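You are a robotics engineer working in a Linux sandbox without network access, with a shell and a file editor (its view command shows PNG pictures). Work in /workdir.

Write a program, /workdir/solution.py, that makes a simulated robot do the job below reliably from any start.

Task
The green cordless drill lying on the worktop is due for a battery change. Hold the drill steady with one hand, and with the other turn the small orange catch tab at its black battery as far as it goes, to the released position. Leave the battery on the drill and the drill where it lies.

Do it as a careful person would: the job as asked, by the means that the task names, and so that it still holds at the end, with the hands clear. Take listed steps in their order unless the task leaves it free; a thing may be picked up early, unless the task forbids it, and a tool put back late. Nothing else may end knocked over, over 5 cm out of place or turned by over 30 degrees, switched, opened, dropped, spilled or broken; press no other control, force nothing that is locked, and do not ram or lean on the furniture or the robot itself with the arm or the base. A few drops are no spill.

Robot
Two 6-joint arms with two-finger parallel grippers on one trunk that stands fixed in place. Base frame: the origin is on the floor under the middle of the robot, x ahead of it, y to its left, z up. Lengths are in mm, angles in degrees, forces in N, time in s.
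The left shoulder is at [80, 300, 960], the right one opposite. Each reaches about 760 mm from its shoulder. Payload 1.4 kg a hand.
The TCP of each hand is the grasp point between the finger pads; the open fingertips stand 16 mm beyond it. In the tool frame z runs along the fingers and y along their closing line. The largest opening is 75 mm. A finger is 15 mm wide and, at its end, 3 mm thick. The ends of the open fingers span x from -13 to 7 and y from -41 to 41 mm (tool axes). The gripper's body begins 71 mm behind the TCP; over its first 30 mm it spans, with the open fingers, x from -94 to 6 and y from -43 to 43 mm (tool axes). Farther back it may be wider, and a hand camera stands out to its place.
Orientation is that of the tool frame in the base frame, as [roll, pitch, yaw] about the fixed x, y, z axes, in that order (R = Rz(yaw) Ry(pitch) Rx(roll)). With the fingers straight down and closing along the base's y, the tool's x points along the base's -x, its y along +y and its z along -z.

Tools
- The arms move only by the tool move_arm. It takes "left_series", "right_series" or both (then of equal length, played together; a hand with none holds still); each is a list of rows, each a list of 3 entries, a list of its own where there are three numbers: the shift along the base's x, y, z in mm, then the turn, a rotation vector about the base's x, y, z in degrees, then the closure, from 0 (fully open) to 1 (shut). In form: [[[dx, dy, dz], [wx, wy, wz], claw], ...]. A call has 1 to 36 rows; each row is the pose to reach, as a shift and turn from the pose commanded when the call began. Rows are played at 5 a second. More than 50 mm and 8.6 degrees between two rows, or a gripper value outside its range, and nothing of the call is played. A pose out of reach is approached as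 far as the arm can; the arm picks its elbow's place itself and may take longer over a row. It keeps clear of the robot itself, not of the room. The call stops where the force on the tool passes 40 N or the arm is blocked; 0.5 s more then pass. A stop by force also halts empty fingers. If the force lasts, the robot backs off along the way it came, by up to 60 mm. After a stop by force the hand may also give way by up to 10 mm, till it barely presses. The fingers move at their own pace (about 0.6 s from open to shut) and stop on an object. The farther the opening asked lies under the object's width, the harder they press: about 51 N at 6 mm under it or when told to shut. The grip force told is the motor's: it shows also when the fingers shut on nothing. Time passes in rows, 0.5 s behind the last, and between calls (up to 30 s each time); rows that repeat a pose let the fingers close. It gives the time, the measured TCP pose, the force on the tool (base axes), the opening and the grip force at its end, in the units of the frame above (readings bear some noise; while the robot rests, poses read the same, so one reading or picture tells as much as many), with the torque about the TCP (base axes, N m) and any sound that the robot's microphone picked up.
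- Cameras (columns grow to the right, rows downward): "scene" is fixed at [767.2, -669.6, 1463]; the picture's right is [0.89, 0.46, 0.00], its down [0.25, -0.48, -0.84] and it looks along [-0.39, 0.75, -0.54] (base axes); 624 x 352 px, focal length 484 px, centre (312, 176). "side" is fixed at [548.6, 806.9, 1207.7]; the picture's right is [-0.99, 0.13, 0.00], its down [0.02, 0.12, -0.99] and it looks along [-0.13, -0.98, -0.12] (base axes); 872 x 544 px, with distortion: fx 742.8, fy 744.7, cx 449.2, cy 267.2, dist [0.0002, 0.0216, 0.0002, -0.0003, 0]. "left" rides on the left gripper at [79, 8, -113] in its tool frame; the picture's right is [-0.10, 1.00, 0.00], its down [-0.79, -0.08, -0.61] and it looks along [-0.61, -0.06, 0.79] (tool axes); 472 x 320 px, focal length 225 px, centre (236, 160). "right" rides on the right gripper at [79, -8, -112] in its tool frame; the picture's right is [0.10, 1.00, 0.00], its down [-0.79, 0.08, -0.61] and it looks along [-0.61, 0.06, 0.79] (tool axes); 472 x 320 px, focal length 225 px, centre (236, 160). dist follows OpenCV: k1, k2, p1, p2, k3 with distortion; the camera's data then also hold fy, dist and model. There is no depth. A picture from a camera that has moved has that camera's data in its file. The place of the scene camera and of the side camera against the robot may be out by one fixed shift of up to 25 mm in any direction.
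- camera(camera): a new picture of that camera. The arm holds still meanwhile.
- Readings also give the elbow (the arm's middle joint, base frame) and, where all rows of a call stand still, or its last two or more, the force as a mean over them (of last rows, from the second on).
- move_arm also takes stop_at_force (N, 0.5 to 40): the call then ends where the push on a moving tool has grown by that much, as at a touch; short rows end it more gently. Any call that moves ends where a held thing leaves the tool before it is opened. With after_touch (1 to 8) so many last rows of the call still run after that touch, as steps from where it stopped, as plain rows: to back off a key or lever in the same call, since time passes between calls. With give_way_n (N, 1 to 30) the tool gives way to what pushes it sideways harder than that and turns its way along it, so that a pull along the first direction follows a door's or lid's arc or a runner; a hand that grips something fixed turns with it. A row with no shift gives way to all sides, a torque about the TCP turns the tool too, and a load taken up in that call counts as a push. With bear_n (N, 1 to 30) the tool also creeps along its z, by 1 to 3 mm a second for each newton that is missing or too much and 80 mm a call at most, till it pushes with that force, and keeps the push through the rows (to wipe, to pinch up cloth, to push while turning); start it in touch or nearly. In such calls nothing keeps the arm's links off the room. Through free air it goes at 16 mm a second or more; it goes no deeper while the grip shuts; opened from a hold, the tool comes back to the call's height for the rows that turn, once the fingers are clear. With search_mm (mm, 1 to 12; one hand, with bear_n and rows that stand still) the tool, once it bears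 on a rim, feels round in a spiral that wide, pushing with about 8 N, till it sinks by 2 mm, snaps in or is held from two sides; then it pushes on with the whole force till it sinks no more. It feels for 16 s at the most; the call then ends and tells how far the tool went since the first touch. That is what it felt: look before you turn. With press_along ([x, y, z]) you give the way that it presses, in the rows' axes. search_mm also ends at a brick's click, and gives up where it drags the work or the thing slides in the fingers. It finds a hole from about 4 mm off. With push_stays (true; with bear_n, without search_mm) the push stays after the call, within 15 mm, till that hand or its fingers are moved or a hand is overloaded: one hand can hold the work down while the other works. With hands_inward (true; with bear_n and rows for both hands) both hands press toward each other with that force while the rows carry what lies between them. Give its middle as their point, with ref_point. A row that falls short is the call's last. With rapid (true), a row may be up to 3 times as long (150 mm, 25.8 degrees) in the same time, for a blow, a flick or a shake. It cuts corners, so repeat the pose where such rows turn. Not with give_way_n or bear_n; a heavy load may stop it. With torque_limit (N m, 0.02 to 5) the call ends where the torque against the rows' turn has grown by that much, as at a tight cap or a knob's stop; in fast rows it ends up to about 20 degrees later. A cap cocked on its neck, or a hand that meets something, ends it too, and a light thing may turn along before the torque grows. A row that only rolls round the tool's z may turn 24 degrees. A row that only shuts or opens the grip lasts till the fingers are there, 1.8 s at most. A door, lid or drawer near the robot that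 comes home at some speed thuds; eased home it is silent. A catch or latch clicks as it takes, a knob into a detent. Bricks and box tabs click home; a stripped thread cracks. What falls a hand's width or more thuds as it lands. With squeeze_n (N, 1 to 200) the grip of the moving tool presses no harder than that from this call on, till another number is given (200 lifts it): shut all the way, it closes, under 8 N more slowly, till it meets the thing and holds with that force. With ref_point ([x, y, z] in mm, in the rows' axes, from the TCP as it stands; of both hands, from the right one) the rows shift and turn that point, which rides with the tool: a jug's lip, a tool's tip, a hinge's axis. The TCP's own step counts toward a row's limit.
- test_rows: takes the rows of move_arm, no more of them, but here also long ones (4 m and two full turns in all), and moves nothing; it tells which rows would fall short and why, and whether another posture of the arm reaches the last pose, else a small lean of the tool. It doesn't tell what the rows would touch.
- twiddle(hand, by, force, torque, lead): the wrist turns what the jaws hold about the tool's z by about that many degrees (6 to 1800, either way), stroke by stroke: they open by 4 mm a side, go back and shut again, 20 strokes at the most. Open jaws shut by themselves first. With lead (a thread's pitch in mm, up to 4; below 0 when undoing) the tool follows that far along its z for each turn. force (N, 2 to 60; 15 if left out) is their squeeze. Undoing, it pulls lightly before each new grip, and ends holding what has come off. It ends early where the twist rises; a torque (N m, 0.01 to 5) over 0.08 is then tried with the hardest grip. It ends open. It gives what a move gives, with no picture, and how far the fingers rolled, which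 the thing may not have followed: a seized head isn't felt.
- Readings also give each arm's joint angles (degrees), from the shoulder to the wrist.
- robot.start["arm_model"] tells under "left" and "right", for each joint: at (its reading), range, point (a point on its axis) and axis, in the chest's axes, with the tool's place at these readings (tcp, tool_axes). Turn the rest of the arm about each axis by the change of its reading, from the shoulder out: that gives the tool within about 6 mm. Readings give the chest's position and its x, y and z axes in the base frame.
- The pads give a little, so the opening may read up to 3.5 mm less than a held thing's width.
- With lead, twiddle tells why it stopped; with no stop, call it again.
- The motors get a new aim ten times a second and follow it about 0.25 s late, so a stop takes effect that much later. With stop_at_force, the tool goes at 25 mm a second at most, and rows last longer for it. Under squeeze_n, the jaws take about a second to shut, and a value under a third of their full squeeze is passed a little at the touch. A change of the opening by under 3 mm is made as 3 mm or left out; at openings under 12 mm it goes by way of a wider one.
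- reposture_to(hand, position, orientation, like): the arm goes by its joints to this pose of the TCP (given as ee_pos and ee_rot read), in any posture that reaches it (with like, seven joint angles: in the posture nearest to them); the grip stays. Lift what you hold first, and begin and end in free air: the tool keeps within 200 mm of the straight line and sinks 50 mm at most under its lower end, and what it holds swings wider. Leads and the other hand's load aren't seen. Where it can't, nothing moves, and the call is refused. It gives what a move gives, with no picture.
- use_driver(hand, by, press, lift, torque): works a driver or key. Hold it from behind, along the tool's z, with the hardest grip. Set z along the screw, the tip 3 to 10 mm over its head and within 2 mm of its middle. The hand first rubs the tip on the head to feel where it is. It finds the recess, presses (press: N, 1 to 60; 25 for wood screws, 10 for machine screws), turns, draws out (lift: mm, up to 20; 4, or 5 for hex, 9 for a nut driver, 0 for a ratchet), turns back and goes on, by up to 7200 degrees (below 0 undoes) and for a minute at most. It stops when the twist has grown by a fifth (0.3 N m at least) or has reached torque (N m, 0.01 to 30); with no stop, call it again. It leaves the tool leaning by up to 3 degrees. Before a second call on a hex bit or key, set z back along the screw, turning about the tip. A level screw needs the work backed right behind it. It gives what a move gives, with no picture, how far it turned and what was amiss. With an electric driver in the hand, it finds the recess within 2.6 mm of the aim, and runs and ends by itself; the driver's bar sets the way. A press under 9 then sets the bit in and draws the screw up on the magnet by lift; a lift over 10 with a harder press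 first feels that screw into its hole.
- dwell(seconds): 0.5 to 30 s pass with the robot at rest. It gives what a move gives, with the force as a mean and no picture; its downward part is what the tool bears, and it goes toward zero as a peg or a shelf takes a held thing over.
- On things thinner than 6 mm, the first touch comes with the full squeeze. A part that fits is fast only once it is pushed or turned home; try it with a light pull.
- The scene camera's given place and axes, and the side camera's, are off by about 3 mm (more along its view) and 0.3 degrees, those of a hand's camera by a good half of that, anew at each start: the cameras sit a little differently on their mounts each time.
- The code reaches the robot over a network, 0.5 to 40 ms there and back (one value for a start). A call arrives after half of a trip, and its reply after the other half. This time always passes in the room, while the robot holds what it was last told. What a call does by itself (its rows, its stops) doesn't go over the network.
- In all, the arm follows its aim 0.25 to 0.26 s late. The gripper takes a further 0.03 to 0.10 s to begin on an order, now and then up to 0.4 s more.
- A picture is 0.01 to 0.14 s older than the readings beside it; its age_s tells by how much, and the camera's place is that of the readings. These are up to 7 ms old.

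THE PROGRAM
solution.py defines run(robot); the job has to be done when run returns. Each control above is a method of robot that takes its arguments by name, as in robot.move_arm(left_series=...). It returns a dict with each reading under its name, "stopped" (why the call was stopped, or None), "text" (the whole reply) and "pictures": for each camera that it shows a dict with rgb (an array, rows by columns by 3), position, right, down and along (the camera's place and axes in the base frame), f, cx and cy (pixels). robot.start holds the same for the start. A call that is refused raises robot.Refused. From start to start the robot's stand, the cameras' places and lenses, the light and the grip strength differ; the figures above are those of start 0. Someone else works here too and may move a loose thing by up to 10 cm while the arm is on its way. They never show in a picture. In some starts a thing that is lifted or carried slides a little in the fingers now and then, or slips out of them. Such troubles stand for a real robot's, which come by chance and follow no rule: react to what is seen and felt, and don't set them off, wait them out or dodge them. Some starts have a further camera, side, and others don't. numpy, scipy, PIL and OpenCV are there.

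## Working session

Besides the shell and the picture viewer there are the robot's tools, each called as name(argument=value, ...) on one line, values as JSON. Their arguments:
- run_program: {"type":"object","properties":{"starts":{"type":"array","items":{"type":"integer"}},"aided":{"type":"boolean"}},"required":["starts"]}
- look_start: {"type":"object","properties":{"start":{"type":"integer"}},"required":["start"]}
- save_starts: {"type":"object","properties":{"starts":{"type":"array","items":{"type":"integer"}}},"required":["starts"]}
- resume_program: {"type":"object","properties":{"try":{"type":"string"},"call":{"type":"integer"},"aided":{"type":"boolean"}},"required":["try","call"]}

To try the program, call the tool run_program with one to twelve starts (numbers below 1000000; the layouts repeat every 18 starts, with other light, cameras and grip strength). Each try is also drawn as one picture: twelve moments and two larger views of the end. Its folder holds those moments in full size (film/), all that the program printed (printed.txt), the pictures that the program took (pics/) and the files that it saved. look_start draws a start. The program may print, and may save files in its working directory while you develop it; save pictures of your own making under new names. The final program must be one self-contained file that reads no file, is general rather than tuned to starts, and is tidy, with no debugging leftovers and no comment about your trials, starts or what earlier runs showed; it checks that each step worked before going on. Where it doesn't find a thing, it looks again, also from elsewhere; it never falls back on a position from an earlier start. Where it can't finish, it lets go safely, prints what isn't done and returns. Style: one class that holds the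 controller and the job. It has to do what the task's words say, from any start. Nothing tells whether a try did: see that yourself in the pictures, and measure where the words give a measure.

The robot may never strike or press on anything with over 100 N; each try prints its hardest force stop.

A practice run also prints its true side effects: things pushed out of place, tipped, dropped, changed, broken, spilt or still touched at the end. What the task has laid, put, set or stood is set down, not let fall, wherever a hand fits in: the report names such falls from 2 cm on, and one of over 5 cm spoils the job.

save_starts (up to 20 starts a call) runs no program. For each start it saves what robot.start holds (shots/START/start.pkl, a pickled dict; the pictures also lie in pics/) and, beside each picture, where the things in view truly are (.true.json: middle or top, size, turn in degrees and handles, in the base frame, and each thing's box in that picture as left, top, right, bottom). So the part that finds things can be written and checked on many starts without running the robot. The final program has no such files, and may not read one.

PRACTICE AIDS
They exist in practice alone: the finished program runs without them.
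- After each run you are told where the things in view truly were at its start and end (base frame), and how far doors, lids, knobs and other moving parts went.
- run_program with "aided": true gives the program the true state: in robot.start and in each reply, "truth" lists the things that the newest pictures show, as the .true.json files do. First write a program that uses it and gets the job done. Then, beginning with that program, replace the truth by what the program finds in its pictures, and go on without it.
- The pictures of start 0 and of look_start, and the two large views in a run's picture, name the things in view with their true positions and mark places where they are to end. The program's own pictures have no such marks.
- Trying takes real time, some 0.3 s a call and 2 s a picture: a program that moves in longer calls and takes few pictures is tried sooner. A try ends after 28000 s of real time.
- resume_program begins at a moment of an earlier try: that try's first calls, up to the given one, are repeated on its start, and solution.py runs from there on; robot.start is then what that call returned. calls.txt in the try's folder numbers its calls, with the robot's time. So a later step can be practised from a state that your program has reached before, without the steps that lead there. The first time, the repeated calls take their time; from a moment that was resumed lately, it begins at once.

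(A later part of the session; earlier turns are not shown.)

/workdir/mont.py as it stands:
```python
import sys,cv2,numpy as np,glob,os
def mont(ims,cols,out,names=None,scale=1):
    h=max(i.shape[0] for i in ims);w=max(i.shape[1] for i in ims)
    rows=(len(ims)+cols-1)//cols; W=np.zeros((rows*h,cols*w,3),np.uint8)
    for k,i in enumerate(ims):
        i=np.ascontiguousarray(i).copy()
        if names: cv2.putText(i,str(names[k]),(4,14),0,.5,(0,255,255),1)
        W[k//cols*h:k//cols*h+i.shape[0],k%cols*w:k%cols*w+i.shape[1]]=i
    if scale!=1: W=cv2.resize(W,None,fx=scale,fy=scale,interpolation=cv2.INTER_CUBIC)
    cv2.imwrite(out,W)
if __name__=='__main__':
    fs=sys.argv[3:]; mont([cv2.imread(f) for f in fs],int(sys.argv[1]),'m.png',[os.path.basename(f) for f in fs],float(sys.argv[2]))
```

```bash
cd /workdir; head -48 runs/004_start0/printed.txt | cut -c1-230; python3 mont.py 4 .5 runs/004_start0/look*.png
```

```text
left cmd [ 290.   298.7 1100. ] err [ 0.4 -0.6 -3.1] [-0.1  0.4 -0.1] F [1.4, 0.5, 0.0] [-0.05, -0.03, 0.02] w 75.1 0.0 None []
right cmd [ 290.  -302.5 1100. ] err [ 2.   0.5 -4. ] [-0.4  0.5 -0.2] F [0.3, -0.5, -3.7] [0.02, 0.0, 0.03] w 75.1 0.1 None []
[ 22.2  -7.5 110.9  49.   83.6 118. ] 529.4485371999692
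[ 13.8   6.1 113.9  -1.3  62.   75.6] 0.00036088929998778535
right cmd [ 376.4 -109.7 1024.7] err [ 0.9 -2.3  3.5] [-0.1 -0.7 -0.1] F [0.0, -0.2, 2.1] [-0.07, 0.05, 0.06] w 75.1 0.0 None []
left cmd [ 480.5   77.5 1046.1] err [0.6 1.7 2.4] [ 0.4 -0.2  0.4] F [-0.7, 0.7, 1.3] [0.07, -0.01, 0.0] w 75.1 0.1 None []
search 0.7893183
LOOK 0 right [565.5 -31.3 955.5] [ 1.1 -0.8 -2.1] phi 0.0 q 0.82 n 244 [1.  0.3 1.  0.3 0.3 0.3 0. ] [([559.0, -28.0, 948.0], 0.0)]
search 0.7247371
LOOK 1 left [561.2 -30.6 948.5] [ 0.3 -1.2 -1.1] phi -0.0 q 0.85 n 194 [1.3 0.6 0.8 0.5 0.5 0.3 0. ] [([559.0, -28.0, 948.0], 0.0)]
right cmd [ 499.2 -100.9 1004.3] err [-121.9  -11.3   23.3] [-47.9 -38.9 129. ] F [-0.1, -1.1, 1.5] [-0.07, 0.03, 0.0] w 75.1 0.1 None []
right cmd [ 506.  -100.4 1003.2] err [-127.9  -12.    22.9] [-50.3 -40.7 136.2] F [-0.5, -1.6, -0.6] [-0.07, 0.0, 0.01] w 75.1 0.1 None []
right cmd [634.8 -90.8 983.8] err [-129.1  -10.4   21.4] [-50.4 -40.8 136. ] F [-5.6, -0.3, -3.4] [-0.02, -0.05, -0.05] w 75.1 0.1 None []
 at right [-77.4 -47.3  51.8] want [-76.7 -49.2  53.4]
LOOK 2 right [565.1 -30.5 953.8] [ 1.2 -0.8 -2.1] phi -0.0 q 0.76 n 283 [0.3 0.2 0.7 0.3 0.3 0.1 0. ] [([559.0, -28.0, 948.0], 0.0)]
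right cmd [650.  -79.6 937.2] err [-128.8  -13.2   29.6] [-50.2 -41.2 136.2] F [-5.2, -2.4, 0.6] [-0.1, -0.02, 0.04] w 75.1 0.1 None []
right cmd [649.6 -76.8 928.9] err [-127.2  -14.3   34.9] [-50.6 -41.8 135.9] F [1.6, -2.1, 4.9] [-0.09, 0.13, 0.05] w 75.1 0.5 None []
right cmd [648.  -75.7 923.7] err [-124.5  -13.8   38.5] [-51.4 -42.6 135.5] F [3.1, -1.4, 6.8] [-0.16, 0.12, 0.04] w 75.1 0.5 None []
 at right [-57.5 -43.2  10.1] want [-60.3 -42.9   6.6]
LOOK 3 right [568.2 -26.3 951.9] [ 1.4 -0.9 -3. ] phi -0.0 q 0.62 n 252 [0.3 0.3 0.7 0.4 0.3 0.1 0. ] [([564.0, -26.0, 948.0], 0.0)]
right cmd [648.  -75.7 923.7] err [-121.   -10.9   40.1] [-52.5 -43.8 134.9] F [-0.7, -2.1, 4.1] [-0.28, 0.46, 0.19] w 60.5 29.0 None []
LOOK 4 right [568.6 -28.3 956. ] [ 1.1 -1.1 -3.2] phi -0.0 q 0.07 n 259 [1.2 0.7 1.8 0.8 0.7 0.7 0. ] [([583.0, -29.0, 948.0], 0.0)]
left cmd [511.7  62.2 982.7] err [-0.7  1.9  1.6] [-0.   0.2  0.5] F [-0.8, 0.3, 2.2] [0.01, 0.12, 0.01] w 36.0 0.0 None []
 at left [-16.1 105.8  36.4] want [-15.1 105.   36.6]
LOOK 5 left [560.5 -29.8 946.1] [ 0.2 -1.4 -1.4] phi -0.0 q 0.15 n 212 [2.5 1.3 0.8 0.6 0.8 0.7 0. ] [([583.0, -29.0, 948.0], 0.0)]
left cmd [533.7  41.3 956.7] err [-4.4  2.  -0.7] [ 0.2  0.5 -0.2] F [-4.6, 1.2, 0.1] [0.02, 0.05, -0.04] w 36.0 0.1 None []
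left cmd [537.4  41.2 959.1] err [-2.3  0.9  3.9] [-0.1 -0.5 -0.1] F [-3.8, 1.5, 0.7] [-0.02, -0.07, -0.06] w 36.0 0.0 None []
left cmd [535.4  42.3 954.4] err [0.3 0.5 6.6] [-0.1 -0.5 -0.1] F [-0.1, 1.2, 2.5] [0.01, 0.09, 0.0] w 36.0 0.0 None []
 at left [-0.  76.7 15.3] want [-2.5 77.9 12.7]
LOOK 6 left [560.6 -28.6 946.1] [ 0.7 -1.2 -1.5] phi 0.0 q 0.18 n 235 [2.2 0.8 0.5 0.6 0.6 0.6 0. ] [([583.0, -29.0, 948.0], 0.0)]
left cmd [546.9  29.5 943.3] err [1.2 7.6 3.3] [-0.  -0.1  0.8] F [-6.3, 4.5, -0.8] [-0.06, 0.0, -0.03] w 36.0 0.1 None []
left cmd [546.   22.4 946.5] err [ 5.7 14.1  0.3] [ 0.5 -0.2  2.1] F [-8.8, 6.1, 0.3] [-0.08, -0.11, -0.05] w 36.0 0.1 None []
left cmd [541.5  15.9 949.6] err [10.8 19.5 -2.2] [ 0.5 -0.1  2.8] F [0.9, 5.2, 0.2] [-0.05, 0.01, -0.06] w 35.7 0.0 None []
 at left [12.4 63.4  0.7] want [ 5.9 59.9  3.4]
LOOK 7 left [561.6 -29.3 947.9] [ 1.3 -0.9 -1.4] phi 0.0 q 0.16 n 222 [2.3 0.6 0.4 0.6 0.7 0.8 0. ] [([584.0, -30.0, 948.0], 0.7)]
left cmd [541.5  15.9 949.6] err [ 6.6 13.7 -6.5] [1.3 0.6 2.5] F [-2.9, 2.8, -0.9] [0.02, 0.04, 0.02] w 0.0 11.4 None []
LOOK 8 left [561.6 -30.6 950.6] [ 1.6 -0.2 -1.4] phi 0.0 q 0.19 n 139 [3.3 0.6 0.5 0.5 0.5 0.9 0. ] [([584.0, -31.0, 948.0], 0.2)]
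left cmd [555.9  16.5 949.7] err [ 5.3 13.8 -4.7] [1.6 0.8 3. ] F [-8.0, 5.4, 0.7] [-0.02, 0.0, 0.09] w 0.0 11.2 None []
LOOK 9 left [562.1 -30.3 951.1] [ 2.1  0.4 -1.4] phi 20.4 q 0.29 n 169 [2.2 0.7 0.3 0.4 0.4 0.8 4.4] [([584.0, -31.0, 948.0], 0.2)]

left cmd [570.4  13.7 950.5] err [ 4.3 16.2 -9.1] [2.  1.1 3.4] F [-6.8, 4.7, -0.2] [0.01, -0.09, 0.08] w 0.0 11.6 None []
LOOK 10 left [561.5 -28.3 950.7] [ 1.8  0.8 -1.4] phi 32.6 q 0.33 n 204 [2.1 0.6 0.3 0.3 0.3 0.8 1.8] [([585.0, -31.0, 948.0], 0.3)]

left cmd [582.6   9.2 949.3] err [ 2.9 16.5 -9.9] [1.9 1.6 2.6] F [-12.9, 6.1, -1.1] [-0.01, -0.11, 0.13] w 0.0 10.7 None []
LOOK 11 left [561.2 -27.7 951.1] [ 1.9  0.6 -1.4] phi 35.0 q 0.29 n 222 [1.3 0.7 0.3 0.4 0.4 0.8 2.7] [([588.0, -34.0, 948.0], 1.4)]

left cmd [592.8   0.3 949.5] err [  3.7  18.9 -11.1] [2.2 2.1 3. ] F [-9.3, 5.6, -2.0] [-0.01, -0.1, 0.12] w 0.0 11.5 None []
LOOK 12 left [559.5 -29.4 952. ] [ 1.7  0.5 -1.4] phi 44.0 q 0.30 n 155 [2.8 1.9 0.3 0.4 0.5 1.  4.3] [([592.0, -39.0, 948.0], 2.2)]
```

View /workdir/m.png

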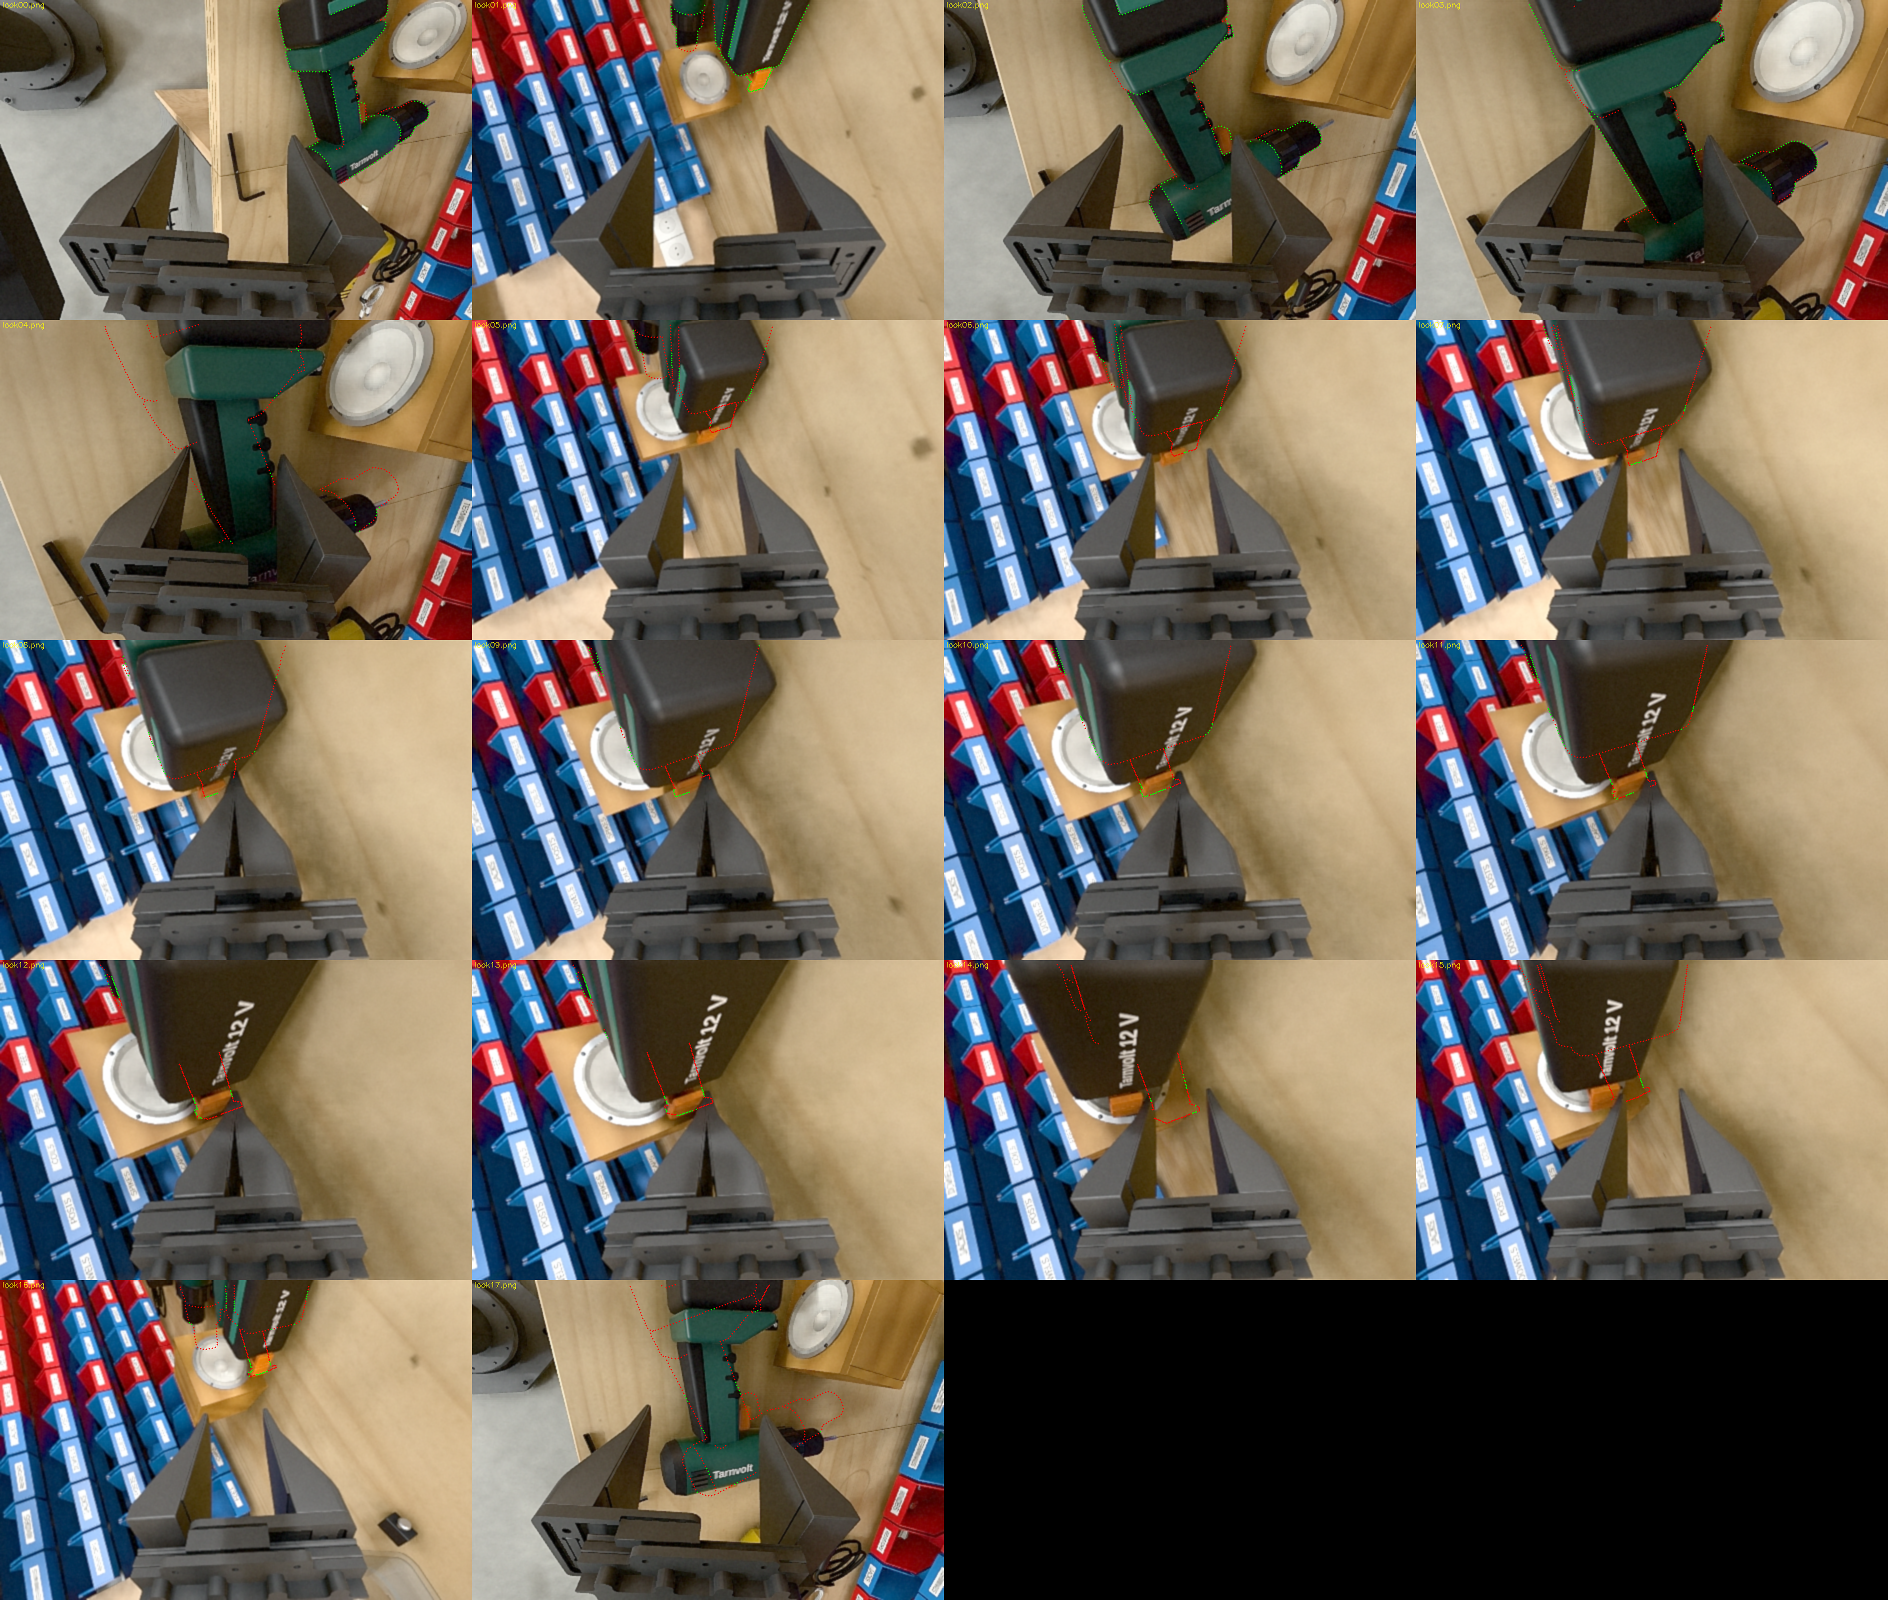

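View /workdir/runs/004_start0/film.png

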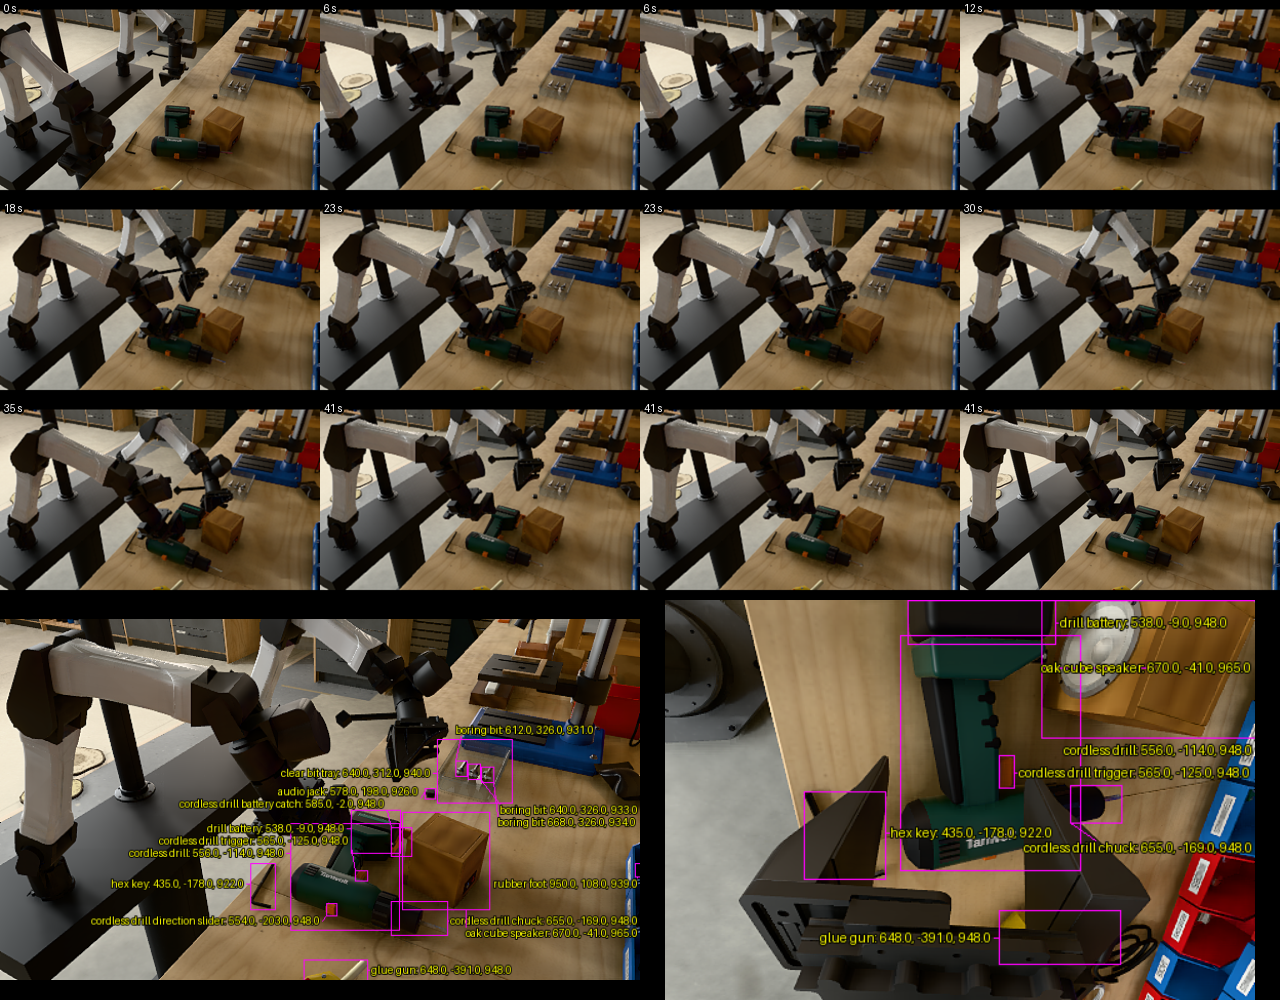

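```bash
cd /workdir && ls -la && cat kin.py dev.py
```

```text
total 63784
drwxr-xr-x  7 agent agent     4096 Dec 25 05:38 .
drwxr-xr-x 22 root  root      4096 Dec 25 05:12 ..
-rw-r--r--  1 agent agent      807 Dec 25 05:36 P.json
drwxr-xr-x  2 agent agent     4096 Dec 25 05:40 __pycache__
-rw-r--r--  1 agent agent     1494 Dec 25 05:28 ba.pkl
-rw-r--r--  1 agent agent     3540 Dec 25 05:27 ba.py
-rw-r--r--  1 agent agent      425 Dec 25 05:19 cam.py
-rw-r--r--  1 agent agent     2338 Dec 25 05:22 dev.py
-rw-r--r--  1 agent agent 54453569 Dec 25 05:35 fitdata.pkl
-rw-r--r--  1 agent agent     1214 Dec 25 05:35 fitmodel.py
-rw-r--r--  1 agent agent     2730 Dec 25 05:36 fitmodel2.py
-rw-r--r--  1 agent agent     1864 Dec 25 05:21 kin.py
-rw-r--r--  1 agent agent  4273153 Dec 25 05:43 m.png
-rw-r--r--  1 agent agent  3185499 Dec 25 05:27 m0.png
-rw-r--r--  1 agent agent  3288561 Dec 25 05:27 m1.png
-rw-r--r--  1 agent agent      702 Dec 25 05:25 mont.py
drwxr-xr-x  2 agent agent     4096 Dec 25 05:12 pics
-rw-r--r--  1 agent agent     1076 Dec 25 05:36 reach.py
-rw-r--r--  1 agent agent     1077 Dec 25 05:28 rect.py
drwxr-xr-x  5 agent agent     4096 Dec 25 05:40 runs
drwxr-xr-x 20 agent agent     4096 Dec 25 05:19 shots
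-rw-r--r--  1 agent agent     3552 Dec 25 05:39 solution.py
drwxr-xr-x  3 agent agent     4096 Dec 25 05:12 start0
-rw-r--r--  1 agent agent     1020 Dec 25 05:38 t_search.py
-rw-r--r--  1 agent agent      975 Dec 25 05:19 truth.py
-rw-r--r--  1 agent agent      992 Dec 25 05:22 views.py
-rw-r--r--  1 agent agent    11612 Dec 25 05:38 vis.py
-rw-r--r--  1 agent agent      651 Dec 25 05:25 zoom.py
import numpy as np
from scipy.spatial.transform import Rotation as Rot
def rv(v): return Rot.from_rotvec(np.asarray(v,float)).as_matrix()
def rpy(a): return Rot.from_euler('xyz',a,degrees=True).as_matrix()
def Rz(a): return rv([0,0,np.radians(a)])
def Ry(a): return rv([0,np.radians(a),0])
def Rx(a): return rv([np.radians(a),0,0])
DOWN=np.diag([-1.,1,-1])
def ori(az,tilt,roll):
    "fingers point to azimuth az, tilt from straight down, roll about the tool z"
    return Rz(az)@Ry(-tilt)@DOWN@Rz(roll)
class Arm:
    def __init__(s,start,hand):
        m=start['arm_model'][hand]; k=[0,1,3,4,5,6]
        c=np.array(start['chest position'])
        s.q0=np.array(m['at'])[k]; s.rng=np.array(m['range'])[k]
        s.pt=np.array(m['point'])[k]+c; s.ax=np.array(m['axis'])[k]; s.ax/=np.linalg.norm(s.ax,axis=1)[:,None]
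        s.p0=np.array(m['tcp'])+c; s.R0=Rot.from_matrix(np.array(m['tool_axes']).T).as_matrix()
    def fk(s,q,full=False):
        R=np.eye(3);t=np.zeros(3);P=[];A=[]
        for i in range(6):
            P.append(R@s.pt[i]+t);A.append(R@s.ax[i])
            a=s.ax[i];th=np.radians(q[i]-s.q0[i]);K=np.array([[0,-a[2],a[1]],[a[2],0,-a[0]],[-a[1],a[0],0]])
            r=np.eye(3)+np.sin(th)*K+(1-np.cos(th))*K@K
            t=t+R@(s.pt[i]-r@s.pt[i]);R=R@r
        p=R@s.p0+t;R=R@s.R0
        return (p,R,np.array(P),np.array(A)) if full else (p,R)
    def ik(s,p,R,q=None,it=60):
        q=(s.q0 if q is None else np.array(q)).copy()
        for _ in range(it):
            pp,RR,P,A=s.fk(q,True)
            e=np.r_[p-pp,200*Rot.from_matrix(R@RR.T).as_rotvec()]
            if np.linalg.norm(e)<.05: break
            J=np.vstack([np.cross(A,pp-P).T,200*A.T])
            d=np.degrees(np.linalg.solve(J.T@J+25*np.eye(6),J.T@e)); d*=min(1,20/np.abs(d).max())
            q=np.clip(q+d,s.rng[:,0],s.rng[:,1])
        return q,np.linalg.norm(e)
import numpy as np, pickle, os
from kin import *
np.set_printoptions(precision=1,suppress=True,linewidth=200)
class Dev:
    def __init__(s,robot):
        s.r=robot; s.last=robot.start; s.log=[]
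        s.arm={h:Arm(robot.start,h) for h in('left','right')}
        s.cmd={h:s.pose(h) for h in s.arm}; s.claw={'left':0.,'right':0.}
    def pose(s,h): return np.array(s.last[h+'_ee_pos'],float),rpy(s.last[h+'_ee_rot'])
    def q(s,h): return np.array(s.last[h+'_joint angles'])[[0,1,3,4,5,6]]
    def note(s,tag,rep):
        s.last={**s.last,**rep}; s.log.append((tag,rep))
    def play(s,paths,**kw):
        n=max(len(p) for p in paths.values())
        for a in range(0,n,36):
            args={}
            for h,path in paths.items():
                path=(list(path)+[path[-1]]*(n-len(path)))[a:a+36]; p0,R0=s.cmd[h]
                args[h+'_series']=[[[float(x) for x in w[0]-p0],[float(x) for x in np.degrees(Rot.from_matrix(w[1]@R0.T).as_rotvec())],float(w[2] if len(w)>2 else s.claw[h])] for w in path]
                s.cmd[h]=path[-1][:2]; s.claw[h]=args[h+'_series'][-1][2]
            rep=s.r.move_arm(**args,**kw); s.note('move',rep)
            for h in paths:
                p,R=s.pose(h); print(h,'cmd',s.cmd[h][0],'err',p-s.cmd[h][0],np.degrees(Rot.from_matrix(R@s.cmd[h][1].T).as_rotvec()),'F',rep[h+'_wrist_force'],rep[h+'_ft_torque'],'w',rep[h+'_grip_width'],rep[h+'_grip_force'],rep['stopped'],list(rep.get('pictures',{})))
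            if rep['stopped']: return rep
        return rep
    def line(s,h,p,R,step=35,turn=7,frm=None):
        p0,R0=frm or s.cmd[h]; p=np.array(p,float); w=Rot.from_matrix(R@R0.T).as_rotvec()
        n=int(max(1,np.ceil(np.linalg.norm(p-p0)/step),np.ceil(np.degrees(np.linalg.norm(w))/turn)))
        return [(p0+(p-p0)*k/n,rv(w*k/n)@R0) for k in range(1,n+1)]
    def jline(s,h,q):
        A=s.arm[h]; q0,_=A.ik(*s.cmd[h],s.q(h)); q=np.array(q,float)
        for n in range(1,100):
            P=[s.cmd[h]]+[A.fk(q0+(q-q0)*k/n) for k in range(1,n+1)]
            if all(np.linalg.norm(a[0]-b[0])<40 and np.degrees(Rot.from_matrix(a[1]@b[1].T).magnitude())<8 for a,b in zip(P,P[1:])): return P[1:]
    def cam(s,c):
        rep=s.r.camera(camera=c); s.note('cam',rep); return rep['pictures'][c]
    def save(s,name='log.pkl'):
        pickle.dump((s.r.start,s.log),open(name,'wb'))
```

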